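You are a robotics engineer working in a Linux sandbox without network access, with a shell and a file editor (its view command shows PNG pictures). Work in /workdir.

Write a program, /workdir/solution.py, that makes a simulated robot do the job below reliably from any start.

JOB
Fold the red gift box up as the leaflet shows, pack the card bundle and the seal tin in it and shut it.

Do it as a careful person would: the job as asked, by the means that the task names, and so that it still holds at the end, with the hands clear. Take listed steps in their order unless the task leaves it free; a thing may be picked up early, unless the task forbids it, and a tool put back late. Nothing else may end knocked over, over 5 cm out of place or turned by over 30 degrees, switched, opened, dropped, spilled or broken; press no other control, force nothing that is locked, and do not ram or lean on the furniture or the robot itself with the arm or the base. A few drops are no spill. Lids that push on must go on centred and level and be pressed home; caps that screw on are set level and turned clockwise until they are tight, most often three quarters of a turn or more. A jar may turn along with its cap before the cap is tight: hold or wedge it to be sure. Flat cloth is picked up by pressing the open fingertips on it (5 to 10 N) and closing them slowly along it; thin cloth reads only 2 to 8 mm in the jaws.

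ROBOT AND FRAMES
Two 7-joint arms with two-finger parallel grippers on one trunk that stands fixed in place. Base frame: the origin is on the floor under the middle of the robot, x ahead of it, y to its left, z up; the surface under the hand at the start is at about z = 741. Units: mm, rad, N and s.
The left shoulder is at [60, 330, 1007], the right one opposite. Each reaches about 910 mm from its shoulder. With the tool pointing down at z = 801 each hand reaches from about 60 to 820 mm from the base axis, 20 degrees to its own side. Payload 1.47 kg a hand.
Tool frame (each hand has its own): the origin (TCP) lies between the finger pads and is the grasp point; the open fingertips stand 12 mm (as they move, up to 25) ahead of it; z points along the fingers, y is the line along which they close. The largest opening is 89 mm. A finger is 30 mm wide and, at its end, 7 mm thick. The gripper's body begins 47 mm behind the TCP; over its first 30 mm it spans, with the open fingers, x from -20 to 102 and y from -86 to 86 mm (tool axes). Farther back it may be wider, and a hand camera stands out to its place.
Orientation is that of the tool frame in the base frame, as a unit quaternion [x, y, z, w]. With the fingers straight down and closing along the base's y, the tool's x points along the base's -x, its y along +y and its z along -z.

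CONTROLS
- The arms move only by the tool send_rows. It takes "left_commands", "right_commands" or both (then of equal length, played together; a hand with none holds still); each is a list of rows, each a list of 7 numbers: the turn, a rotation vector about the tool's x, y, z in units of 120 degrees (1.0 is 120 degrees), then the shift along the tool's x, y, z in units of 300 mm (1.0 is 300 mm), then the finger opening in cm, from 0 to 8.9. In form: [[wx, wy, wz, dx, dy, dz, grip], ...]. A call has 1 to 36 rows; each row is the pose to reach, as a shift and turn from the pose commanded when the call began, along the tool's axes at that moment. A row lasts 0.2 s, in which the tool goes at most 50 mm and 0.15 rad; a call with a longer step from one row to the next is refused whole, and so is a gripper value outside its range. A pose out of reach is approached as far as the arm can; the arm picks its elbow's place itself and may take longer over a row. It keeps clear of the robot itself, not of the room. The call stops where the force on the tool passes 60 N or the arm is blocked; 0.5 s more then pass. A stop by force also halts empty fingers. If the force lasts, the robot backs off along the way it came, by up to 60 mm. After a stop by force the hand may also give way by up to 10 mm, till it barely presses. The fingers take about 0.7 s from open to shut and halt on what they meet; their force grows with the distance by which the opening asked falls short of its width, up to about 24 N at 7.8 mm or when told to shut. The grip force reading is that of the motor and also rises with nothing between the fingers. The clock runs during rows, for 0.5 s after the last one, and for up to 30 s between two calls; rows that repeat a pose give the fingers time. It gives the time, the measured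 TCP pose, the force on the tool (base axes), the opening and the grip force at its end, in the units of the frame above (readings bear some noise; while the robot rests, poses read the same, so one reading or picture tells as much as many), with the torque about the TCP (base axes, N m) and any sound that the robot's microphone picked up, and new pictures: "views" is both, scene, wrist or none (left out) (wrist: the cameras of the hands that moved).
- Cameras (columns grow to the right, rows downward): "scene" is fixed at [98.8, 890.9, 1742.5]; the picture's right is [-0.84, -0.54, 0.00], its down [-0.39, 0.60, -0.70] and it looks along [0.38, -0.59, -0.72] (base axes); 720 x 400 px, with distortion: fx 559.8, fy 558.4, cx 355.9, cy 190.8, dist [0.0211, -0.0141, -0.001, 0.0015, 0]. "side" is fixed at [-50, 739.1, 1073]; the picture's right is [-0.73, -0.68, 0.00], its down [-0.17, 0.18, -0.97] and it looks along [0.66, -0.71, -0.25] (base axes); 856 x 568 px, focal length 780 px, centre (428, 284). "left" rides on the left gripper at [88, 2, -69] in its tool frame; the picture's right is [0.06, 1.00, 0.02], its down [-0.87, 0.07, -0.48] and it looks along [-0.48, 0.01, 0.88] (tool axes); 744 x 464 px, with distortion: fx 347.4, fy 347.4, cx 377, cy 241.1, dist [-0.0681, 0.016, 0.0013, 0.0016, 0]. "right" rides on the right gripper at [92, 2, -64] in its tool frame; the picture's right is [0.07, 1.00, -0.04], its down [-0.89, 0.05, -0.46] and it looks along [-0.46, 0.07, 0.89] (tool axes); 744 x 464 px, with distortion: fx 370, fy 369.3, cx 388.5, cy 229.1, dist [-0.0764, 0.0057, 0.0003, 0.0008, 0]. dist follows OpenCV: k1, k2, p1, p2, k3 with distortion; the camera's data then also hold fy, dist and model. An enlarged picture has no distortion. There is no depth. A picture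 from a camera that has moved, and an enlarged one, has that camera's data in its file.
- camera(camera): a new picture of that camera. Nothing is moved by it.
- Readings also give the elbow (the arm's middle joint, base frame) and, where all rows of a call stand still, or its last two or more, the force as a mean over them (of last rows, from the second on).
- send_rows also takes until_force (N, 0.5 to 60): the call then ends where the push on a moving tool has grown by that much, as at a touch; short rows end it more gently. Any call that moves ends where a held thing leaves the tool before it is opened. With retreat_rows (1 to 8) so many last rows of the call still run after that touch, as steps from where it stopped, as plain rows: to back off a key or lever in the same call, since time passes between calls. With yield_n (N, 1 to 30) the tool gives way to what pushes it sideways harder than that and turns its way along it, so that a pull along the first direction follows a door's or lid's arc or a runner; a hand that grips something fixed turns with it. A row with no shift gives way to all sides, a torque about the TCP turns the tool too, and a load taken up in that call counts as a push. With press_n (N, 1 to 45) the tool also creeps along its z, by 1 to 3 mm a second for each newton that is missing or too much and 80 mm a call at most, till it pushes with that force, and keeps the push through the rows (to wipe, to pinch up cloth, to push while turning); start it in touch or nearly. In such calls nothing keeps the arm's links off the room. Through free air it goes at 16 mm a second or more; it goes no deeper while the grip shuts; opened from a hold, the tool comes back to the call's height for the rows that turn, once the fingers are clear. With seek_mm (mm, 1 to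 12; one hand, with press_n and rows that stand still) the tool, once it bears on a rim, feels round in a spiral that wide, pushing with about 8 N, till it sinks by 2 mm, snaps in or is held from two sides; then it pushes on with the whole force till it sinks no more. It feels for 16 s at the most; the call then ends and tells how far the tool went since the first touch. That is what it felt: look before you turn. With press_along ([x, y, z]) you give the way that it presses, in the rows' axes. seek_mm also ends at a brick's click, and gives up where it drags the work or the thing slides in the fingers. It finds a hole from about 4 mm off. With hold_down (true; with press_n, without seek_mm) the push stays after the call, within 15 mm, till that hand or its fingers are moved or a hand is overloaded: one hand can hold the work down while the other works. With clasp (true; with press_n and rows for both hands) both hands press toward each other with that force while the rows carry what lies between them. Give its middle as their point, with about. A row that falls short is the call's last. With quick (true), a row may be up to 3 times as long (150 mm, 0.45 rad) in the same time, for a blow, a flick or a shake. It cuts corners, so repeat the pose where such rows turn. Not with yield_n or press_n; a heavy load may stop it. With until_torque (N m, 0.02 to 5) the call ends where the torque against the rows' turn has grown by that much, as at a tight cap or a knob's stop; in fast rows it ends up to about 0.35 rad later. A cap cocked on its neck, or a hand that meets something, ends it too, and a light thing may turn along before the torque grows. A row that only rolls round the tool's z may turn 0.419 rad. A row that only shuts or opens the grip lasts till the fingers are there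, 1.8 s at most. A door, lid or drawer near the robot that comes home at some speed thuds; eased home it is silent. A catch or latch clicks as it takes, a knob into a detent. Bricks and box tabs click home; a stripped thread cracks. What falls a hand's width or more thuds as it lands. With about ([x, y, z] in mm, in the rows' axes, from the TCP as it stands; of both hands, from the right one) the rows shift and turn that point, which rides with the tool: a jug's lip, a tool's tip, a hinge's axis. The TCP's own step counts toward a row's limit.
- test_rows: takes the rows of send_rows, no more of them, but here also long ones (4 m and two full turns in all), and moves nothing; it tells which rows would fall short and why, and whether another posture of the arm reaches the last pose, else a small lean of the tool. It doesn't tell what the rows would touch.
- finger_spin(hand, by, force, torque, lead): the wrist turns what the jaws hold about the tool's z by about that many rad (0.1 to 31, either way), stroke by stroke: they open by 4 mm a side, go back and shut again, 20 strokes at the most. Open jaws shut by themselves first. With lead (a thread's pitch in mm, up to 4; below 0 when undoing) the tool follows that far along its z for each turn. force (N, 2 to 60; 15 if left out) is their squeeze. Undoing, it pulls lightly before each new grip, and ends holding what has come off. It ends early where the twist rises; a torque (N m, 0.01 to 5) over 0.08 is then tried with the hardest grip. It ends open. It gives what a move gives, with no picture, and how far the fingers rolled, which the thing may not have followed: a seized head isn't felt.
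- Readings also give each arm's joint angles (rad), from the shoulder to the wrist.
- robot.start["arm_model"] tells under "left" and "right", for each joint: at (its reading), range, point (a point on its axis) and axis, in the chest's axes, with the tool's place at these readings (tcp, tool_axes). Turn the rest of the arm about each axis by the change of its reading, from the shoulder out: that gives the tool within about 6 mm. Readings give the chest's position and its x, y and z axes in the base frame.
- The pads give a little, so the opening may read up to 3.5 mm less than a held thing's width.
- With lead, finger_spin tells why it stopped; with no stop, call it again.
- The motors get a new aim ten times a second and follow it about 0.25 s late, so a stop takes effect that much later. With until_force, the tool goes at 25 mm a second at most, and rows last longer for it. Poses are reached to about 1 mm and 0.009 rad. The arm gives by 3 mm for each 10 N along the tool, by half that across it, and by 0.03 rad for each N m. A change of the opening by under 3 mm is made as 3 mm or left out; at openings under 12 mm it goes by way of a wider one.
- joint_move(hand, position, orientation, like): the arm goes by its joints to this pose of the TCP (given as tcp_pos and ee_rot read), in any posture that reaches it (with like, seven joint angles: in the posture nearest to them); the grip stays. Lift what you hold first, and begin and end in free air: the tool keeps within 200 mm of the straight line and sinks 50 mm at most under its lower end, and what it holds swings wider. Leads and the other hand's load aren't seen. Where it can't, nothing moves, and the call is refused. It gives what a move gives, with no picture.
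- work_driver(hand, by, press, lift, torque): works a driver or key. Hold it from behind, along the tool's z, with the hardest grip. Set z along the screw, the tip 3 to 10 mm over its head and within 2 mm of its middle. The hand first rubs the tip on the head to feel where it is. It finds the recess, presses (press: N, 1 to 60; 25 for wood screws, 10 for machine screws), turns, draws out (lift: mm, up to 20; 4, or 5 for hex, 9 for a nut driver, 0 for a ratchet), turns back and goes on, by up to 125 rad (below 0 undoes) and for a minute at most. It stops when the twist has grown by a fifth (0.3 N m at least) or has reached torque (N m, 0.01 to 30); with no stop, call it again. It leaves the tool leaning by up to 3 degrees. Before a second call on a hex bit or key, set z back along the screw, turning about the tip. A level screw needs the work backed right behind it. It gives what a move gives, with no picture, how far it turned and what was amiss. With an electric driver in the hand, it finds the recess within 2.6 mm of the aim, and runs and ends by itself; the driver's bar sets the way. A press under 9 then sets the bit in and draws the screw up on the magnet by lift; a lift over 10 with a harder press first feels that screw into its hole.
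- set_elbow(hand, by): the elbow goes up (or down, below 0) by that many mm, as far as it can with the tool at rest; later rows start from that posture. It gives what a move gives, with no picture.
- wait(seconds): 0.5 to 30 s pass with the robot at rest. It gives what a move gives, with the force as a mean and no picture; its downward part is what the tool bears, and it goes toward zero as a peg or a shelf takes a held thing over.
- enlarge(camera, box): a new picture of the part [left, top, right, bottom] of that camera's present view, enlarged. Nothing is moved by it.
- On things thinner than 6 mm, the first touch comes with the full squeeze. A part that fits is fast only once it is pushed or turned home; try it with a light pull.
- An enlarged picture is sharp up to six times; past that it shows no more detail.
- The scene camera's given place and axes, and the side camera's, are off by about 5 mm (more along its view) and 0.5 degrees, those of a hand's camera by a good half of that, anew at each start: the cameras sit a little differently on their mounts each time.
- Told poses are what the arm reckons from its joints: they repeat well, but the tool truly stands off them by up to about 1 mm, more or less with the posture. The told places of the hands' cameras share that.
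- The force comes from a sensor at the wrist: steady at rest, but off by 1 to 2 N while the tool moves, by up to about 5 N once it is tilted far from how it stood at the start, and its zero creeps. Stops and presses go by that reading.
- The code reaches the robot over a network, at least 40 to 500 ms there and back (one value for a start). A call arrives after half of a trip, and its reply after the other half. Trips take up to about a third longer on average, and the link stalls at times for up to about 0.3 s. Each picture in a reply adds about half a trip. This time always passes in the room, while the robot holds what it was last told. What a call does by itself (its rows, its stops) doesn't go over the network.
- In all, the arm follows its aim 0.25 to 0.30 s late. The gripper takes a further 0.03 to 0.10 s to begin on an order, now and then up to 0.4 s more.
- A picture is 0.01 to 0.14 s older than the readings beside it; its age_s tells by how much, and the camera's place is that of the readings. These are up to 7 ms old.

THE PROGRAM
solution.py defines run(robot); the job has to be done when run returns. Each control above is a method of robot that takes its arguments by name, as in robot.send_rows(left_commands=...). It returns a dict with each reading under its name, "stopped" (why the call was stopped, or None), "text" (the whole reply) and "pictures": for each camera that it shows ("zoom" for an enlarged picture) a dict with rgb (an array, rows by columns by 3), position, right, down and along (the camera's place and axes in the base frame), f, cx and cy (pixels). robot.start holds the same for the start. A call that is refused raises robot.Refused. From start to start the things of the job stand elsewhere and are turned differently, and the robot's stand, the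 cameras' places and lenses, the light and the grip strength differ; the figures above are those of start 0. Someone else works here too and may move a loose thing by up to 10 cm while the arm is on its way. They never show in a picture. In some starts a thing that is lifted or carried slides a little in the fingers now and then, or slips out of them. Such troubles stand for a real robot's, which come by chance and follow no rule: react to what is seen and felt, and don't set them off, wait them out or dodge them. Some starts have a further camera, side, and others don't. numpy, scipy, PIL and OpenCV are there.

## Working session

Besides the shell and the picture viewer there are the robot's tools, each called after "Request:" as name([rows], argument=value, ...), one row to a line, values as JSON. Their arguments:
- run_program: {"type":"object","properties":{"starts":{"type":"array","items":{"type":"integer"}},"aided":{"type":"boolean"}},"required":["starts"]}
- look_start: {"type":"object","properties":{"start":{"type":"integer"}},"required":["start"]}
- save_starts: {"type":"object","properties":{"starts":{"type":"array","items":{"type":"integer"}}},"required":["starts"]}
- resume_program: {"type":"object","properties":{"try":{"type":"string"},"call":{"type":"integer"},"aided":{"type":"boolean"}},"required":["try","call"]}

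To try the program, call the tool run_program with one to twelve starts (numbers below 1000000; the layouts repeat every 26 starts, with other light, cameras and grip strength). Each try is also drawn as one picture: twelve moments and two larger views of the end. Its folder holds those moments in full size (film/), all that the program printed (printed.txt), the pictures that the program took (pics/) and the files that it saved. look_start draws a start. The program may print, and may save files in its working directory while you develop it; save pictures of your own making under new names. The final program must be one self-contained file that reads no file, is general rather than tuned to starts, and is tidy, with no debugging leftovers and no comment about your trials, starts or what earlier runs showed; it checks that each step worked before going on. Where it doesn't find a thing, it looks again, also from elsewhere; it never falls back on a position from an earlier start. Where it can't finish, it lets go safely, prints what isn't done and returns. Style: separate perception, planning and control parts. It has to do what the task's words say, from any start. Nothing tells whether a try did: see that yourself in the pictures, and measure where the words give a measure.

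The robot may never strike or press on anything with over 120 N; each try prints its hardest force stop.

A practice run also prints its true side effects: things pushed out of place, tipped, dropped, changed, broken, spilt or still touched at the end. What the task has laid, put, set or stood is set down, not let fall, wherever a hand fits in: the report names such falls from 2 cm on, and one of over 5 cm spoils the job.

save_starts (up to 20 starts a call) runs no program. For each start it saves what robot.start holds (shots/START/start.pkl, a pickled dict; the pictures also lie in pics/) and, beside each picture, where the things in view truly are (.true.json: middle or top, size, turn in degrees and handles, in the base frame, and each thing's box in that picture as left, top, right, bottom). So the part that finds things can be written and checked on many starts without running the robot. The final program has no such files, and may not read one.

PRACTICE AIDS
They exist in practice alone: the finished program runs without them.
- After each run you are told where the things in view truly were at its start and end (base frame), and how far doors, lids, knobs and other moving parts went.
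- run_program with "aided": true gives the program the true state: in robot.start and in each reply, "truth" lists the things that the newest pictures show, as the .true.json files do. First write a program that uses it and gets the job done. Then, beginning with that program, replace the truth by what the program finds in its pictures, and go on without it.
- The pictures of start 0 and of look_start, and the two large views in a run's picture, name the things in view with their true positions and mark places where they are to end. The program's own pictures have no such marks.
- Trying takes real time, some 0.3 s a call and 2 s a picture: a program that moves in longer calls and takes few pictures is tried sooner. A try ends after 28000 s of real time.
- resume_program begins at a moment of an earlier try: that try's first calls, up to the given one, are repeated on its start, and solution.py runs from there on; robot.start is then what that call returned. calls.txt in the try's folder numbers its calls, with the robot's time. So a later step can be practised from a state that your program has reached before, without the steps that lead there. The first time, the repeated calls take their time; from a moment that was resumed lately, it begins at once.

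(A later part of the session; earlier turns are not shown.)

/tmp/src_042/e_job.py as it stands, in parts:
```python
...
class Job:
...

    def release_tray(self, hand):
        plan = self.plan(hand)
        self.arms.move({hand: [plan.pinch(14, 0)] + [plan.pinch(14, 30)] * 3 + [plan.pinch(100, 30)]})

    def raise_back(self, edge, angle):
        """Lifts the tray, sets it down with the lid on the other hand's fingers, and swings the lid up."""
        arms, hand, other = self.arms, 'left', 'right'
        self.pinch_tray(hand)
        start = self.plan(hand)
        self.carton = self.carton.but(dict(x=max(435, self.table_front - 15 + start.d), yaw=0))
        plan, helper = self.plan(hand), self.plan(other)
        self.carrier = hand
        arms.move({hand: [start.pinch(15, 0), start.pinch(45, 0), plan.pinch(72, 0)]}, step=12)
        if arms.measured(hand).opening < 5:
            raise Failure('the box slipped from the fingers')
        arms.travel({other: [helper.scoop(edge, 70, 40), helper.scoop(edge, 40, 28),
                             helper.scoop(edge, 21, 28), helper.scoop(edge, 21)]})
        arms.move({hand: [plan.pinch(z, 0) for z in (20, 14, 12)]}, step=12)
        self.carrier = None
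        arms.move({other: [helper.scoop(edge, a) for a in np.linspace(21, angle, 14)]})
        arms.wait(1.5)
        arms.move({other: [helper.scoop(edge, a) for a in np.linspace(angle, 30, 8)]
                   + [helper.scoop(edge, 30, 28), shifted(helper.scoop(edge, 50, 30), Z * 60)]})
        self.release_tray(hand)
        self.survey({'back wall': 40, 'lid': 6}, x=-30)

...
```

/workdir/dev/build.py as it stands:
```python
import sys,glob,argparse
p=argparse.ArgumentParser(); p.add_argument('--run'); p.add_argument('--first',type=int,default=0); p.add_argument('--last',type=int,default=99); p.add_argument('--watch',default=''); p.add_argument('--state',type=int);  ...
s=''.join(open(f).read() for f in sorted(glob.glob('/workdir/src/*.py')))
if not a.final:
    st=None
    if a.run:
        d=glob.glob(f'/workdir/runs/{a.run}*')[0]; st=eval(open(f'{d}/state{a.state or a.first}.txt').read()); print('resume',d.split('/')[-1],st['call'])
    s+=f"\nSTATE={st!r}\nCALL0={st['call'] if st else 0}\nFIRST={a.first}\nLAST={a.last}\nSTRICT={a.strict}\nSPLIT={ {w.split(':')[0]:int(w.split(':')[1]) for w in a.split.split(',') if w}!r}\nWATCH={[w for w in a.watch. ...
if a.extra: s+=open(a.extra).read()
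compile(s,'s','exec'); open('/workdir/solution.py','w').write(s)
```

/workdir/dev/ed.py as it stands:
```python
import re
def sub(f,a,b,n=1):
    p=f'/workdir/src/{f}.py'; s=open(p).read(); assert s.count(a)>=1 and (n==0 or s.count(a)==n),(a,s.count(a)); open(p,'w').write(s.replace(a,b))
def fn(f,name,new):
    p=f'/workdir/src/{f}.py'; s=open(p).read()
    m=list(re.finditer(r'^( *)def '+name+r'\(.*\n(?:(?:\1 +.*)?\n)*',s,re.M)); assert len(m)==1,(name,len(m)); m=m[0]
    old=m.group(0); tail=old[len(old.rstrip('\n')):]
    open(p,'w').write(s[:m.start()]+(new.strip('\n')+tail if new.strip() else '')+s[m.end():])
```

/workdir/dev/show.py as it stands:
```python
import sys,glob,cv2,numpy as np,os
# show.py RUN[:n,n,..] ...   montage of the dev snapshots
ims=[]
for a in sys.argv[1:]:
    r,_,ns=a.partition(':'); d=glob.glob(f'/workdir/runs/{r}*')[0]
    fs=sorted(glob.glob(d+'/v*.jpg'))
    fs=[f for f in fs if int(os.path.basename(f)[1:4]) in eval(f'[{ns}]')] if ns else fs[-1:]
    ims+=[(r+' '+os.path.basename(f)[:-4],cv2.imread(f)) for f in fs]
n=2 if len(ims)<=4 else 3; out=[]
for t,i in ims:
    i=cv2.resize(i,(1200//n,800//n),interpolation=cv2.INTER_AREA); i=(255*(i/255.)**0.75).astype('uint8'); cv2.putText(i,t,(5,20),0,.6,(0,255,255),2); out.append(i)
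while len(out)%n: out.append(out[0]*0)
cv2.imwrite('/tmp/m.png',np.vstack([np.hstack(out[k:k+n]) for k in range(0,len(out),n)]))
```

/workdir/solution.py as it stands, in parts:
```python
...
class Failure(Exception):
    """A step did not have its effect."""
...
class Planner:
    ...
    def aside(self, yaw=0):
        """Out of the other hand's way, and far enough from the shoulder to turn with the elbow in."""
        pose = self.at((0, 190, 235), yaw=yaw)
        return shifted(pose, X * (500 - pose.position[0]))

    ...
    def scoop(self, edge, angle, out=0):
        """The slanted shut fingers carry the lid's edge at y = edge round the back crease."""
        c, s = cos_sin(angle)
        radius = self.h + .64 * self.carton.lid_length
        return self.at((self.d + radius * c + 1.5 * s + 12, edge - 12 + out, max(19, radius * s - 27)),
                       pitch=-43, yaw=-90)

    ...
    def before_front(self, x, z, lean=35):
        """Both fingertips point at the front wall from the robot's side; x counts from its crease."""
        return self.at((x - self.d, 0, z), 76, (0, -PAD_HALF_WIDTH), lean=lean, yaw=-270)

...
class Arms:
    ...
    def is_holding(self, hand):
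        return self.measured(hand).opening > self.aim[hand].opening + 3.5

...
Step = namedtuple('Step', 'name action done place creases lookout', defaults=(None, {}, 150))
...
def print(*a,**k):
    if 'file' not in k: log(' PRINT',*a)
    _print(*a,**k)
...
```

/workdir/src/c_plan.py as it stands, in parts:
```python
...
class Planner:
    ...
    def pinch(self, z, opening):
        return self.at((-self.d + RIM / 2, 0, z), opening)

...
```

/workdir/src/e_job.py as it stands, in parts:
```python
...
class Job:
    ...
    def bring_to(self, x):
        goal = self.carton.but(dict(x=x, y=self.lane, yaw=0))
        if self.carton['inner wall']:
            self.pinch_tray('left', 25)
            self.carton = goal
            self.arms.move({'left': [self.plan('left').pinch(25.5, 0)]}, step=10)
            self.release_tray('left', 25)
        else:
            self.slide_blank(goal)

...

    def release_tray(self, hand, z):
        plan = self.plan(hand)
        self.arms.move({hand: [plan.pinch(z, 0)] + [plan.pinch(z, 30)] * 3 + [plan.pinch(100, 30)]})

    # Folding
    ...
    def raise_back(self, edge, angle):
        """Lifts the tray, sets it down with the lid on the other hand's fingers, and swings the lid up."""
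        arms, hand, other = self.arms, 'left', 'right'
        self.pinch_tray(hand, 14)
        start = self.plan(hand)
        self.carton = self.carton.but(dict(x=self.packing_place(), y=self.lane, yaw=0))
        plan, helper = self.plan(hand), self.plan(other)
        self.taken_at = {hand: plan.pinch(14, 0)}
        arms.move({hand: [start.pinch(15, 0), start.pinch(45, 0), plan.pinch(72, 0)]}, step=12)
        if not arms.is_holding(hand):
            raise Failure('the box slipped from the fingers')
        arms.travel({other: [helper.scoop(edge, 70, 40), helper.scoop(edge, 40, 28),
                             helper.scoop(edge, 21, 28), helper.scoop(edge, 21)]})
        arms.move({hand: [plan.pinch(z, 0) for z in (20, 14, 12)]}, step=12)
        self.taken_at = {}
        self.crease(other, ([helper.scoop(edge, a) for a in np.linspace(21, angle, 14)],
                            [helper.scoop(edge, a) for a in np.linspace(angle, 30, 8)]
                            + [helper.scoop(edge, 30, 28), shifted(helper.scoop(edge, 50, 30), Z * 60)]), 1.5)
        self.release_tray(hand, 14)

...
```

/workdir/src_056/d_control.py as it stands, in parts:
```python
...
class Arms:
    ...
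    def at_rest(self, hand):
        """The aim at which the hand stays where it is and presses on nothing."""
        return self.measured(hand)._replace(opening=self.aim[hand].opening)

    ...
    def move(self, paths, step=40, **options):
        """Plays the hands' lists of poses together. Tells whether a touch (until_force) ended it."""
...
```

```bash
cd /workdir && python dev/show.py 058_start112:211,218; grep -h "raise_back+11\|raise_back+13" runs/05[468]*/log.txt | cut -c1-90
```

```text
  . 143 raise_back+11 r[ 204.6 -111.9   20.7] F[ 0.4 -1.3 -1.3] w0
  > 144 raise_back+13 l[-64.9  -0.5  13.6] F[0.3 0.3 3.1] w10
  > 225 raise_back+11 r[204.1 -70.7  20.8] F[ 1.  -2.5 -1.1] w0
  > 226 raise_back+13 l[-64.2  -0.6  13. ] F[-1.8  1.4  7.2] w10
  . 137 raise_back+11 r[ 195.7 -115.    18.9] F[ 0.5 -0.1  0.2] w0
  > 138 raise_back+13 l[-59.9  -0.2  13. ] F[-0.6  1.   4.5] w10
  . 218 raise_back+11 r[196.1 -74.3  19.2] F[ 1.1 -1.5  0.2] w0
  > 219 raise_back+13 l[-60.2   0.2  12.8] F[-1.   0.9  3.6] w10
  . 153 raise_back+11 r[ 198.  -101.5   18.9] F[-0.4  0.3 -0.5] w0
  > 154 raise_back+13 l[-62.8   0.5  13.6] F[0.  0.8 3.9] w10
  . 231 raise_back+11 r[198.5 -66.6  19.1] F[ 0.6 -1.1 -0.3] w0
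  > 232 raise_back+13 l[-64.1  -0.3  13.4] F[-0.4  0.6  3.5] w10
  . 140 raise_back+11 r[195.4 -98.6  18.5] F[-0.1 -0.1  0. ] w0
  > 141 raise_back+13 l[-61.2  -0.   13.6] F[-1.7  3.2  3.8] w10
  . 221 raise_back+11 r[194.6 -60.7  19.4] F[-0.2 -1.2 -0.4] w0
  > 222 raise_back+13 l[-61.9   0.6  13.9] F[-1.2  2.1  4.8] w10
  . 139 raise_back+11 r[ 199.3 -102.8   19.1] F[ 0.1 -0.1 -0.2] w0
  > 140 raise_back+13 l[-63.8  -0.   13.3] F[-1.8  2.7  5.1] w10
  . 220 raise_back+11 r[199.3 -66.7  19.2] F[ 0.  -1.6  0.2] w0
  > 221 raise_back+13 l[-64.   -0.3  13.3] F[-1.2  0.4  3.7] w10
  . 139 raise_back+11 r[ 185.6 -100.4   18.7] F[-0.1 -1.5 -0.7] w0
  > 140 raise_back+13 l[-58.4  -0.3  13.6] F[0.5 1.8 5.4] w10
  > 217 raise_back+11 r[185.5 -66.4  18.9] F[-0.5 -2.6 -1.1] w0
  > 218 raise_back+13 l[-58.7  -0.8  13.1] F[0.  1.  2.8] w10
  > 155 raise_back+11 r[ 197.6 -110.6   19.5] F[-2.5 -2.3  1.1] w0
  > 156 raise_back+13 l[-62.9  -0.4  13.7] F[-1.6  1.9  6.5] w10
  > 236 raise_back+11 r[197.4 -73.7  19.2] F[-2.5 -2.6  0.9] w0
  > 237 raise_back+13 l[-61.9  -0.1  13.5] F[-0.9  2.   6.8] w10
  . 138 raise_back+11 r[ 196.3 -107.9   18.9] F[-0.4 -0.1  0. ] w0
  > 139 raise_back+13 l[-61.1  -0.5  13.6] F[0.3 1.  4.2] w10
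  . 216 raise_back+11 r[197.1 -67.9  19.2] F[ 0.5 -1.7  0.4] w0
  > 217 raise_back+13 l[-60.9  -0.5  13.8] F[-2.1  2.4  6.8] w10
  . 136 raise_back+11 r[ 204.3 -111.    19.8] F[ 0.  -0.1 -0.1] w0
  > 137 raise_back+13 l[-63.2   0.3  13.6] F[-1.7  1.9  7.9] w10
  . 214 raise_back+11 r[204.6 -69.3  20.6] F[ 0.2 -1.2  0.1] w0
  > 215 raise_back+13 l[-64.5   0.   13.1] F[-0.9  1.   5.2] w10
  . 139 raise_back+11 r[ 186.5 -100.3   19.2] F[ 1.6  1.  -1.4] w0
  > 140 raise_back+13 l[-58.7  -0.2  13.6] F[-0.4  1.7  5.3] w10
  . 220 raise_back+11 r[185.7 -67.   19. ] F[ 1.6 -0.3 -0.7] w0
  > 221 raise_back+13 l[-58.4  -1.3  13.5] F[-0.4 -0.3  3.4] w10
  . 140 raise_back+11 r[ 196.9 -111.1   19.2] F[-0.8 -0.1 -0.8] w0
  > 141 raise_back+13 l[-62.   0.  14.] F[-0.2  1.6  6.1] w10
  . 218 raise_back+11 r[197.5 -73.3  19.3] F[-0.2 -1.3 -0.5] w0
  > 219 raise_back+13 l[-62.3  -0.4  13.4] F[-0.8  0.8  3.5] w10
  . 127 raise_back+11 r[186.6 -98.4  18.9] F[-0.2 -0.2 -0.1] w0
  > 128 raise_back+13 l[-58.5  -0.6  13.2] F[-0.9  1.6  5.2] w10
  . 208 raise_back+11 r[186.3 -64.9  18.9] F[ 0.3 -1.9  0.2] w0
  > 209 raise_back+13 l[-51.   -6.4  44.2] F[ 0.7 -0.5  0.8] w10
  > 223 raise_back+11 r[187.2 -65.5  19.2] F[ 0.7 -3.1  0.5] w0
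  > 224 raise_back+13 l[-58.3   0.4  13.4] F[-1.1  1.3  5.6] w10
  . 141 raise_back+11 r[ 198.1 -101.7   18.8] F[0.1 0.5 0.5] w0
  > 142 raise_back+13 l[-64.1   0.2  13.1] F[-0.3  1.2  4.6] w10
  . 222 raise_back+11 r[198.8 -67.5  18.8] F[ 0.4 -0.4  0.9] w0
  > 223 raise_back+13 l[-64.2  -1.1  13.7] F[-0.3  1.8  4. ] w10
```

View /tmp/m.png

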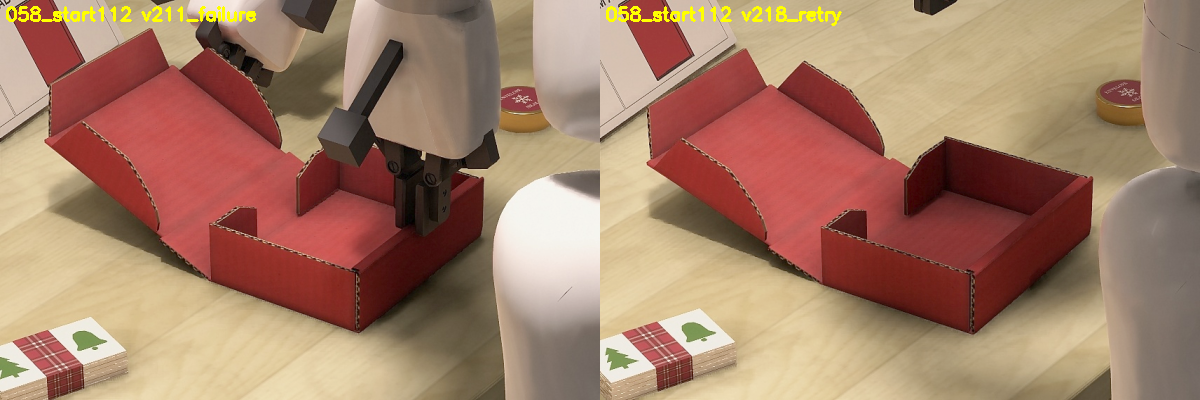

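```bash
cd /workdir && python - <<'E'
import sys; sys.path.insert(0,'dev')
from ed import *
sub('src/e_job.py','''    def release_tray(self, hand, z):
        plan = self.plan(hand)
        self.arms.move({hand: [plan.pinch(z, 0)] + [plan.pinch(z, 30)] * 3 + [plan.pinch(100, 30)]})
''','''    def release_tray(self, hand):
        pose = self.arms.at_rest(hand)
        self.arms.move({hand: [pose] + [pose._replace(opening=30)] * 3 + [self.plan(hand).pinch(100, 30)]})
''')
sub('src/e_job.py',"self.release_tray('left', 25)","self.release_tray('left')")
sub('src/e_job.py',"self.release_tray(hand, 14)","self.release_tray(hand)")
sub('src/e_job.py',"arms.move({hand: [plan.pinch(z, 0) for z in (20, 14, 12)]}, step=12)","arms.move({hand: [plan.pinch(12, 0)]}, step=5, until_force=10)")
E
grep -n release_tray src/*.py; python dev/build.py --run 058_start112 --first 14 --last 14 --strict 0
```

```text
src/e_job.py:145:            self.release_tray('left', 25)
src/e_job.py:177:    def release_tray(self, hand, z):
src/e_job.py:303:        self.release_tray(hand, 14)
resume 058_start112 203Traceback (most recent call last):
  File "<stdin>", line 3, in <module>
  File "/workdir/dev/ed.py", line 3, in sub
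    p=f'/workdir/src/{f}.py'; s=open(p).read(); assert s.count(a)>=1 and (n==0 or s.count(a)==n),(a,s.count(a)); open(p,'w').write(s.replace(a,b))
                                ~~~~^^^
FileNotFoundError: [Errno 2] No such file or directory: '/workdir/src/src/e_job.py.py'
```

```bash
cd /workdir && python - <<'E'
import sys; sys.path.insert(0,'dev')
from ed import *
sub('e_job','''    def release_tray(self, hand, z):
        plan = self.plan(hand)
        self.arms.move({hand: [plan.pinch(z, 0)] + [plan.pinch(z, 30)] * 3 + [plan.pinch(100, 30)]})
''','''    def release_tray(self, hand):
        pose = self.arms.at_rest(hand)
        self.arms.move({hand: [pose] + [pose._replace(opening=30)] * 3 + [self.plan(hand).pinch(100, 30)]})
''')
sub('e_job',"self.release_tray('left', 25)","self.release_tray('left')")
sub('e_job',"self.release_tray(hand, 14)","self.release_tray(hand)")
sub('e_job',"arms.move({hand: [plan.pinch(z, 0) for z in (20, 14, 12)]}, step=12)","arms.move({hand: [plan.pinch(12, 0)]}, step=5, until_force=10)")
E
grep -n release_tray src/*.py; python dev/build.py --run 058_start112 --first 14 --last 14 --strict 0
```

```text
src/e_job.py:145:            self.release_tray('left')
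src/e_job.py:177:    def release_tray(self, hand):
src/e_job.py:303:        self.release_tray(hand)
resume 058_start112 203
```

Request:
resume_program(try="058_start112", call=203)

```text
start 112: the program ran to its end; ended at 497 s after 30 calls; force stops 0; side effects: none; picture: runs/059_start112/film.png
truly, at the start (base frame, mm): red gift box middle [483.0, 6.0, 734.0], turned -88.0 degrees; card bundle middle [513.0, 234.0, 741.0], turned -112.0 degrees; red gift box inside top [485.0, 6.0, 735.0], turned -88.0 degrees; seal tin middle [455.0, -260.0, 741.0], turned -99.0 degrees; red gift box right front ear middle [399.0, -98.0, 734.0], turned to -0.0 degrees (shut 90.0, open 0.0); red gift box right side middle [487.0, -95.0, 734.0], turned to -0.0 degrees (shut 90.0, open 0.0); red gift box left front ear middle [393.0, 105.0, 734.0], turned to -0.0 degrees (shut 90.0, open 0.0); red gift box left side middle [480.0, 108.0, 734.0], turned to -0.0 degrees (shut 90.0, open 0.0); red gift box right back ear middle [571.0, -93.0, 734.0], turned to 0.0 degrees (shut 90.0, open 0.0); red gift box front wall middle [399.0, 3.0, 734.0], turned to -0.0 degrees (shut 90.0, open 0.0); red gift box wall top middle [373.0, 3.0, 734.0], turned to -0.0 degrees (shut 90.0, open 0.0); red gift box left back ear middle [564.0, 110.0, 734.0], turned to 0.0 degrees (shut 90.0, open 0.0); red gift box inner wall middle [347.0, 2.0, 734.0], turned to 0.0 degrees (shut 90.0, open 0.0); red gift box back wall middle [568.0, 9.0, 734.0], turned to -0.0 degrees (shut 90.0, open 0.0); red gift box right lid wing middle [653.0, -79.0, 734.0], turned to 0.0 degrees (shut 90.0, open 0.0); red gift box left lid wing middle [647.0, 102.0, 734.0], turned to 0.0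 degrees (shut 90.0, open 0.0)
truly, at the end (base frame, mm): red gift box middle [435.0, 1.0, 734.0], turned -90.0 degrees; card bundle middle [513.0, 234.0, 741.0], turned -112.0 degrees; red gift box inside top [436.0, 1.0, 735.0], turned -90.0 degrees; seal tin middle [455.0, -260.0, 741.0], turned -99.0 degrees; red gift box wall top middle [375.0, 1.0, 779.0], turned to 88.7 degrees (shut 90.0, open 0.0); red gift box left side middle [435.0, 80.0, 756.0], turned to 89.7 degrees (shut 90.0, open 0.0); red gift box right side middle [434.0, -78.0, 756.0], turned to 89.7 degrees (shut 90.0, open 0.0); red gift box left front ear middle [376.0, 52.0, 756.0], turned to 89.6 degrees (shut 90.0, open 0.0); red gift box left lid wing middle [565.0, 75.0, 814.0], turned to 89.8 degrees (shut 90.0, open 0.0); red gift box right lid wing middle [565.0, -74.0, 814.0], turned to 89.4 degrees (shut 90.0, open 0.0); red gift box inner wall middle [379.0, 1.0, 757.0], turned to 90.3 degrees (shut 90.0, open 0.0); red gift box front wall middle [372.0, 1.0, 756.0], turned to 89.3 degrees (shut 90.0, open 0.0); red gift box left back ear middle [494.0, 54.0, 756.0], turned to 89.8 degrees (shut 90.0, open 0.0); red gift box right back ear middle [494.0, -53.0, 756.0], turned to 89.0 degrees (shut 90.0, open 0.0); red gift box lid flap middle [613.0, 0.0, 857.0], turned to 55.6 degrees (shut 90.0, open 0.0); red gift box lid middle [574.0, 0.0, 800.0], turned to 4.9 degrees (shut 90.0, open 0.0)
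truly, parts that move: red gift box right front ear turns from 90 (shut) to 0 (open) degrees: -0 at the start, -23.8 to 154.5 on the way, 89.6 at the end; red gift box right side turns from 90 (shut) to 0 (open) degrees: -0 at the start, -0 to 144.5 on the way, 89.7 at the end; red gift box left front ear turns from 90 (shut) to 0 (open) degrees: -0 at the start, -24 to 153.7 on the way, 89.6 at the end; red gift box left side turns from 90 (shut) to 0 (open) degrees: -0 at the start, -0 to 144.6 on the way, 89.7 at the end; red gift box right back ear turns from 90 (shut) to 0 (open) degrees: 0 at the start, -23.8 to 157.9 on the way, 89 at the end; red gift box front wall turns from 90 (shut) to 0 (open) degrees: -0 at the start, -0 to 92.6 on the way, 89.3 at the end; red gift box wall top turns from 90 (shut) to 0 (open) degrees: -0 at the start, -0 to 98.2 on the way, 88.7 at the end; red gift box left back ear turns from 90 (shut) to 0 (open) degrees: 0 at the start, -23.9 to 159.5 on the way, 89.8 at the end
END True the back wall
```

```bash
cd /workdir && cut -c1-170 runs/059_start112/log.txt
```

```text
== 14 the back wall call 203 t 429.9 real 0
  . 204 pinch_tray+2 l[-58.9  -1.   62.2] F[-1.  -0.3  0.7] w30 r[140.2 -74.  225.2] F[-0.2  0.  -0.4] w0
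  > 206 pinch_tray+5 l[-59.5   1.2  13.5] F[0.2 0.  0. ] w10
  > 207 raise_back+8 l[-58.9   0.9  71.5] F[ 0.3  0.1 -0.4] w10
  . 208 raise_back+11 r[186.8 -65.4  19.5] F[ 0.  -1.3 -0.2] w0
  ~ 209 stopped in row 7 (left hand): the held thing left the tool
  ! 210 stopped in row 1 (left hand): the force on the tool changed by as much as was asked; the commanded pose now lies on the row's line, as far along as th
  > 210 raise_back+13 l[-58.3  -0.3  48.1] F[0.2 0.5 1.5] w0
  > 211 raise_back+15 r[ 55.  -64.7  91.5] F[0.  0.9 0. ] w0
  > 213 raise_back+15 r[152.6 -95.  123.8] F[-0.2  1.   0.1] w0
  > 214 release_tray+2 l[-59.4   0.4  99.7] F[ 0.4  0.1 -0.1] w30
  . 215 survey+4 l[-30.2  74.6 225.2] F[ 0.4 -0.1  0. ] w0 r[-28.8 -75.4 226.3] F[ 0.3  1.6 -0.2] w0
 S 217 share 0.96 box[447.9   4.8   5.2] fw(87) wt(90) iw(90) bw(17) lf(58) ls(89) llw(90) lfe(89) lbe(89) rs(90) rlw(88) rfe(81) rbe(91)
 RETRY the back wall
  # 219 box[447.9   4.8   5.2]
  . 220 pinch_tray+2 l[-59.    0.5  59.9] F[0.1 0.5 0.2] w30 r[139.2 -73.7 223.8] F[-0.2 -0.   0. ] w0
  > 222 pinch_tray+5 l[-59.    0.3  13.2] F[-0.2 -0.3  0. ] w10
  > 223 raise_back+8 l[-59.7   0.6  71. ] F[ 0.  -0.2 -0.6] w10
  > 224 raise_back+11 r[185.7 -63.7  19.5] F[ 0.7 -2.9  0.3] w0
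  > 225 raise_back+13 l[-59.2   0.9  12.7] F[-0.7 -0.2  3.5] w10
  > 226 raise_back+15 r[ 58.8 -65.8  92.4] F[6.3 0.7 0.6] w0
  > 228 raise_back+15 r[152.1 -94.2 124.2] F[-1.   2.4 -0.5] w0
  > 229 release_tray+2 l[-59.2   0.3 100.2] F[ 0.1 -0.4 -0.5] w30
  > 230 survey+4 l[-30.   74.3 224.9] F[-0.2 -0.4 -0.4] w0 r[-29.8 -74.2 226. ] F[-1.   2.9  0. ] w0
 S 232 share 0.95 box[435.6   1.9  -0.4] bw(42)
  # 233 box[435.6   1.9  -0.4]
END True the back wall t 496.0 real 106
```

```bash
cd /workdir && python - <<'E'
import sys; sys.path.insert(0,'dev')
from ed import *
sub('e_job','''step=5, until_force=10)
        self.taken_at = {}
''','''step=5, until_force=10)
        self.taken_at = {}
        if not arms.is_holding(hand):
            arms.move({other: [helper.scoop(edge, 21, 28)]}, step=10)
            raise Failure('the box slipped from the fingers')
''')
E
python dev/build.py --final; cp -r src src_060; awk 'length>120' solution.py; python -m pyflakes solution.py 2>&1 | head; python - <<'E'
import ast,re
s=open('/workdir/solution.py').read(); t=ast.parse(s)
names=[n.name for n in ast.walk(t) if isinstance(n,(ast.FunctionDef,ast.ClassDef))]+[x.id for n in t.body if isinstance(n,ast.Assign) for x in ast.walk(n.targets[0]) if isinstance(x,ast.Name)]
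print([n for n in set(names) if len(re.findall(r'\b'+n+r'\b',s))<2])
print(re.findall(r'truth|open\(|pickle|imwrite|start \d|debug',s))
E
tail -22 solution.py; cat src/b_vision.py
```

```text
        round_about = [helper.aside(), helper.aside(-270), helper.before_front(-50, 140), helper.before_front(-35, level)]
            Step('the inner wall', self.roll_front, lambda: self.carton['inner wall'] and self.carton['front wall'] > 78,
python3.13: No module named pyflakes
['run']
[]
                else:
                    step.action()
                    expected = step.creases
            except Failure as failure:
                print(f'{step.name.capitalize()}: {failure}')
                self.let_go()
            self.survey(expected, step.lookout)
        if not step.done():
            raise Failure(f'{step.name} does not succeed')


def run(robot):
    job, undone = Job(robot), ['folding', 'packing', 'shutting']
    try:
        job.find_work()
        steps = job.steps()
        for i, step in enumerate(steps):
            undone = [later.name for later in steps[i:]]
            job.carry_out(step)
        print('The box is folded, packed and shut.')
    except Failure as failure:
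        print(f'Stopped, as {failure}. Not done: {", ".join(undone)}.')
# ---------------------------------------------------------------------------- perception

def sample(image, pixels, border=0):
    """Bilinear values at pixel places; the first pixel's middle is (0.5, 0.5)."""
    grid = (np.atleast_3d(pixels) if pixels.ndim == 3 else pixels[:, None]).astype(np.float32) - .5
    values = cv2.remap(image, grid, None, cv2.INTER_LINEAR, borderValue=border)
    return values if pixels.ndim == 3 else values[:, 0]


def fill(image, pixels, value):
    cv2.fillPoly(image, [np.int32(np.clip(pixels - .5, -4000, 4000) * 16)], value, shift=4)


class View:
    """A hand camera's picture, with the places that the hands hide and each pixel's redness."""

    def __init__(self, reply, hand):
        self.hand, self.data = hand, reply['pictures'][hand]
        self.told_axes = np.array([self.data[k] for k in ('right', 'down', 'along')], float).T
        self.mount(np.zeros(6))
        self.rgb = cv2.GaussianBlur(np.asarray(self.data['rgb'], np.float32), (0, 0), .7)
        self.redness = np.log((self.rgb[..., 0] + 6) / (self.rgb[..., 1] + 6))
        self.clear = np.ones(self.redness.shape, np.float32)
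        for owner in HANDS:
            self._hide_hand(reply, owner)
        self.table = self.contrast = self.red = None

    def mount(self, error):
        """Corrects the told place by a shift and a turn, both in the camera's axes."""
        self.position = np.asarray(self.data['position'], float) + self.told_axes @ error[:3]
        self.axes = self.told_axes @ turn(error[3:], 1)

    def project(self, points):
        local = (points - self.position) @ self.axes
        depth = np.maximum(local[..., 2], 1)
        x, y = local[..., 0] / depth, local[..., 1] / depth
        k1, k2, p1, p2, k3 = self.data.get('dist', np.zeros(5))
        r = np.minimum(x * x + y * y, 3)
        gain = 1 + r * (k1 + r * (k2 + r * k3)) + np.clip(2 * (p1 * y + p2 * x), -.1, .1)
        return np.stack([self.data['cx'] + self.data['f'] * (x * gain + p2 * r),
                         self.data['cy'] + self.data.get('fy', self.data['f']) * (y * gain + p1 * r)], -1)

    def _hide_hand(self, reply, hand):
        blocks = hand_blocks(reply[f'{hand}_width'])
        axes = Rotation.from_quat(reply[f'{hand}_ee_rot']).as_matrix()
        for block in blocks[:-1] if hand == self.hand else blocks:
            points = np.array(list(product(*np.linspace(*block, 5).T))) @ axes.T + reply[f'{hand}_tcp_pos']
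            points = points[(points - self.position) @ self.axes[:, 2] > 10]
            if len(points) > 2:
                fill(self.clear, cv2.convexHull(np.float32(self.project(points)))[:, 0], 0)

    def from_above(self, middle, reach, pitch):
        """The points of a level square grid, their pixel places, and which of them show."""
        steps = np.arange(-reach, reach + .1, pitch)
        points = middle + steps[None, :, None] * X + steps[:, None, None] * Y
        pixels = self.project(points)
        return points, pixels, sample(self.clear, pixels) > .99

    def learn_colours(self, middle):
        """Splits the pixels into card (+1) and table (-1) by the redness near a point."""
        _, pixels, shown = self.from_above(middle, 260, 4)
        values = sample(self.redness, pixels)[shown] if shown.sum() > 500 else self.redness.ravel()
        table = np.percentile(values, 35)
        limit = table + .2
        for _ in range(5):
            card = np.median(np.append(values[values > limit], limit))
            limit = table + np.clip(.45 * (card - table), .14, .4)
        self.table, self.contrast = table, limit - table
        self.red = np.clip((self.redness - limit) / (.5 * self.contrast), -1, 1) * self.clear

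    def faces(self, carton):
        """For each panel, the corners of the face that is turned to the camera."""
        return [corners + normal * np.sign((self.position - corners[0]) @ normal) * CARD / 2
                for corners, normal in carton.panels().values()]

    def outlines(self, carton):
        faces = self.faces(carton)
        return np.split(self.project(np.vstack(faces)), np.cumsum([len(f) for f in faces])[:-1])

    def silhouette(self, carton):
        mask = np.zeros(self.red.shape, np.uint8)
        for outline in self.outlines(carton):
            fill(mask, outline, 1)
        return mask

    def match_edges(self, carton, reach):
        """Pairs points of the model's silhouette with the picture's nearest edges of red."""
        ends, shares, normals, first = [], [], [], 0
        outlines = self.outlines(carton)
        for outline in outlines:
            sense = np.sign(cv2.contourArea(np.float32(outline), True))
            for i, edge in enumerate(np.roll(outline, -1, 0) - outline):
                length = np.hypot(*edge)
                for along in np.arange(4, min(length, 900) - 3, 5):
                    ends.append((first + i, first + (i + 1) % len(outline)))
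                    shares.append((1 - along / length, along / length))
                    normals.append(sense * np.array([edge[1], -edge[0]]) / length)
            first += len(outline)
        ends, shares, normals = np.array(ends), np.array(shares), np.array(normals)
        places = (np.vstack(outlines)[ends] * shares[..., None]).sum(1)

        def across(image, offsets):
            return sample(image, places[:, None] + normals[:, None] * np.asarray(offsets)[..., None])

        drawn = across(self.silhouette(carton), [-3, 3, 6, 8])
        usable = (drawn[:, 0] > 0) & (drawn[:, 1:].max(1) == 0)
        usable &= across(self.clear, [-reach - 3, 0, reach + 3]).min(1) > .99
        offsets = np.arange(-reach, reach + .1, .5)
        step = across(self.red, offsets - 2.5) - across(self.red, offsets + 2.5)
        slope = across(self.redness, offsets - 1) - across(self.redness, offsets + 1)
        best = np.argmax(step + .3 * slope / self.contrast - .3 * abs(offsets) / reach, 1)
        found = usable & (step[np.arange(len(best)), best] > .7)
        excess = across(self.rgb, offsets[best, None] + np.linspace(-3, 3, 13))
        excess = excess[..., 0] - excess[..., 1] * (excess[:, -1:, 0] + 1) / (excess[:, -1:, 1] + 1)
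        cover = np.clip(excess / np.maximum(excess[:, :1], 1), 0, 1)
        shift = offsets[best] + (cover[:, 1:] + cover[:, :-1]).sum(1) / 4 - 3
        targets = (places * normals).sum(1) + shift
        return Edges(ends[found], shares[found], normals[found], targets[found], usable.sum())

    def misfit(self, corners, normals, edges):
        """Signed pixel distances of the model's silhouette points from their matched edges."""
        facing = np.sign(((self.position - corners) * normals).sum(1))[:, None]
        points = ((corners + normals * facing * CARD / 2)[edges.ends] * edges.shares[..., None]).sum(1)
        return (self.project(points) * edges.normals).sum(1) - edges.targets


Edges = namedtuple('Edges', 'ends shares normals targets expected')


def overlap(carton, views):
    """Red pixels less other pixels within the model's silhouettes."""
    total = 0.0
    for view in views:
        mask = view.silhouette(carton)
        total += cv2.mean(view.red, mask)[0] * cv2.countNonZero(mask)
    return total


def climb(score, start, steps, halvings):
    """Pattern search for the values that give the highest score."""
    best, top = np.array(start, float), score(np.array(start, float))
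    for level in range(halvings + 1):
        moves = np.vstack([np.diag(steps), -np.diag(steps)]) / 2 ** level
        for _ in range(12):
            before = top
            for move in moves:
                value = score(best + move)
                if value > top:
                    best, top = best + move, value
            if top == before:
                break
    return best, top


def fit_area(carton, views, steps, halvings=3):
    """Rough fit of the values named in steps, by the overlap of silhouettes."""
    def changed(values):
        return carton.but(dict(zip(steps, values)))

    return changed(climb(lambda values: overlap(changed(values), views),
                         [carton[k] for k in steps], list(steps.values()), halvings)[0])


def fit_edges(carton, views, spreads, mounts=None, reaches=(10, 5, 3)):
    """Fine fit of the values named in spreads and, if given, of the cameras' mounts (in place).

    Returns the carton and the share of its visible outline that lies on edges in the pictures.
    """
    names = list(spreads)
    prior = np.array([carton[k] for k in names] + [0] * (12 if mounts else 0), float)
    spread = np.array(list(spreads.values()) + [3, 3, 3, .3, .3, .3] * (2 if mounts else 0), float)
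    values = np.concatenate([prior[:len(names)], *(mounts.values() if mounts else [])])

    def adopt(values):
        if mounts:
            mounts.update(zip(mounts, values[len(names):].reshape(2, 6).copy()))
            for view in views:
                view.mount(mounts[view.hand])
        return carton.but(dict(zip(names, values)))

    def misfits(values):
        panels = adopt(values).panels().values()
        corners = np.vstack([c for c, _ in panels])
        normals = np.repeat([n for _, n in panels], [len(c) for c, _ in panels], 0)
        return np.concatenate([v.misfit(corners, normals, e) for v, e in zip(views, matches)])

    def residuals(values):
        errors = misfits(values)
        return np.append(.5 * errors / np.sqrt(1 + (3 * errors / reach) ** 2), (values - prior) / spread)

    for reach in reaches:
        current = adopt(values)
        matches = [view.match_edges(current, reach) for view in views]
        values = least_squares(residuals, values, x_scale=spread, max_nfev=8).x
    share = (abs(misfits(values)) < 2).sum() / max(30, sum(e.expected for e in matches))
    return adopt(values), share


def find_blank(views):
    """Finds the flat blank among the large red patches on the table, or gives None."""
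    middle = np.array([520, 0, ROUGH_TABLE_HEIGHT])
    votes = 0
    for view in views:
        view.learn_colours(middle)
        points, pixels, _ = view.from_above(middle, 420, 3)
        votes = votes + sample(view.red, pixels)
    red = cv2.morphologyEx(np.uint8(votes > 0), cv2.MORPH_OPEN, np.ones((7, 7), np.uint8))
    count, labels, stats, _ = cv2.connectedComponentsWithStats(red)
    if count < 2 or stats[1:, cv2.CC_STAT_AREA].max() * 9 < 30000:
        return None
    patch = points[labels == 1 + np.argmax(stats[1:, cv2.CC_STAT_AREA])]
    guesses = [Carton.blank(*(patch.mean(0) - turn(Z, yaw) @ X * 45), yaw)
               for yaw in range(-180, 180, 15)]
    steps = dict(x=16, y=16, yaw=8, W=12, D=8, H=4)
    spreads = dict(x=30, y=30, z=8, yaw=10, W=15, D=10, H=5)
    fits = [fit_edges(fit_area(guess, views, steps, 2), views, spreads)
            for guess in sorted(guesses, key=lambda g: -overlap(g, views))[:4]]
    carton, share = max(fits, key=lambda fit: fit[1])
    return carton if share > .3 else None


def fit_creases(carton, views, expected):
    """Tries all angles of the creases named; where the pictures don't tell, the expected ones win."""
    def score(angles):
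        return overlap(carton.but(angles), views) - 5 * sum(abs(angles[k] - expected[k]) for k in expected)

    choices = product(*[range(0, 101, 5 * len(expected)) for _ in expected])
    return carton.but(max((dict(zip(expected, angles)) for angles in choices), key=score))


def track(carton, views, expected):
    """Finds the carton again, or gives None. Creases that are not named may have changed a little."""
    creases = [name for name in carton.pattern() if name in expected or carton[name]]
    spreads = dict(x=20, y=20, yaw=8, **{name: 8 for name in creases if name not in ('wall top', 'inner wall')})
    best, best_share = None, .45
    carton = fit_creases(carton, views, expected)
    for shift, yaw in ((12, 0), (64, 0), (64, 35), (64, -35)):
        guess = fit_area(carton.but({'yaw': carton.yaw + yaw}), views,
                         dict(x=shift, y=shift, yaw=shift / 4), 2 if shift < 20 else 4)
        guess, share = fit_edges(fit_creases(guess, views, expected), views, spreads)
        if share > best_share:
            best, best_share = guess, share
        if share > .7:
            break
    return best


Item = namedtuple('Item', 'name top yaw width score')
ITEM_HEIGHT = 17.0
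BUNDLE_ASPECT = 1.8


def item_pattern(name):
    """For unit width: points and normals of the top's edges, and points with weights for their red."""
    if name == 'seal tin':
        ring = np.stack(cos_sin(np.arange(0, 360, 10)), 1)
        return ring * .445, ring, ring[::3] * .3, np.full(12, .025)
    half = BUNDLE_ASPECT / 2
    edges = [(x, y, 0, 1) for x in np.linspace(-.8, .8, 11) for y in (-.5, .5)]
    edges += [(x, y, 1, 0) for x in (-half, -.27, .27, half) for y in np.linspace(-.4, .4, 5)]
    spots = np.array(list(product((-.78, -.42, -.15, -.05, .05, .15, .42, .78), (-.33, 0, .33))))
    return *np.hsplit(np.array(edges), 2), spots, np.where(abs(spots[:, 0]) < .27, .04, -.04)


def find_item(name, view, middle, reach, least=.72):
    """The best match of the tin's round top or the bundle's banded top near a point, or None."""
    points, pixels, shown = view.from_above(middle, reach + 56, 1)
    picture = np.log(sample(view.rgb, pixels) + 25)
    red = np.clip((sample(view.redness, pixels) - view.table) / .3, 0, 1) * shown
    shown = cv2.erode(np.uint8(shown), np.ones((9, 9), np.uint8))
    edge_points, edge_normals, red_points, red_weights = item_pattern(name)

    def edge_field(blur, level):
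        smooth = cv2.GaussianBlur(picture, (0, 0), blur)
        gy, gx = np.gradient(smooth, axis=(0, 1))
        field = np.stack([gx * gx - gy * gy, 2 * gx * gy, gx * gx + gy * gy], 3).mean(2)
        return field * (shown / (field[..., 2] + level ** 2))[..., None]

    def scores(field, places, yaw, width):
        axes = turn(Z, yaw)[:2, :2].T
        nx, ny = (edge_normals @ axes).T
        spots = [places[:, None] + .5 + width * p @ axes for p in (edge_points, red_points)]
        outline = (sample(field, spots[0])[..., :2] * np.stack([nx * nx - ny * ny, 2 * nx * ny], 1)).sum(2)
        return outline.mean(1) - .4 * outline.std(1) + (sample(red, spots[1]) * red_weights).sum(1)

    places = np.array(list(product(range(56, len(shown) - 56, 3), repeat=2)))
    places = places[shown[places[:, 1], places[:, 0]] > 0]
    coarse, fine = edge_field(2, .025), edge_field(.9, .08)
    busy = cv2.blur(coarse[..., 2], (61, 61))
    places = places[busy[places[:, 1], places[:, 0]] > .2][:30000]
    if not len(places):
        return None
    trials = []
    for yaw, width in product([0] if name == 'seal tin' else range(0, 180, 9), (46, 50, 54)):
        values = scores(coarse, places, yaw, width)
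        trials.append((values.max(), *places[values.argmax()], yaw, width))
    score, *start = max(trials)
    (x, y, yaw, width), _ = climb(lambda v: scores(fine, v[None, :2], *v[2:])[0], start, (2, 2, 3, 2), 2)
    return Item(name, points[0, 0] + (x, y, 0), yaw, width, score) if score > least else None
```

```bash
cd /workdir && python - <<'E'
import sys; sys.path.insert(0,'dev')
from ed import *
sub('e_job',"round_about = [helper.aside(), helper.aside(-270), helper.before_front(-50, 140), helper.before_front(-35, level)]",
"round_about = [helper.aside(), helper.aside(-270),\n                       helper.before_front(-50, 140), helper.before_front(-35, level)]")
sub('e_job',"Step('the inner wall', self.roll_front, lambda: self.carton['inner wall'] and self.carton['front wall'] > 78,",
"Step('the inner wall', self.roll_front,\n                 lambda: self.carton['inner wall'] and self.carton['front wall'] > 78,")
E
python dev/build.py --final; awk 'length>120' solution.py; rm -r src_060; cp -r src src_060
```

```text
(no output)
```

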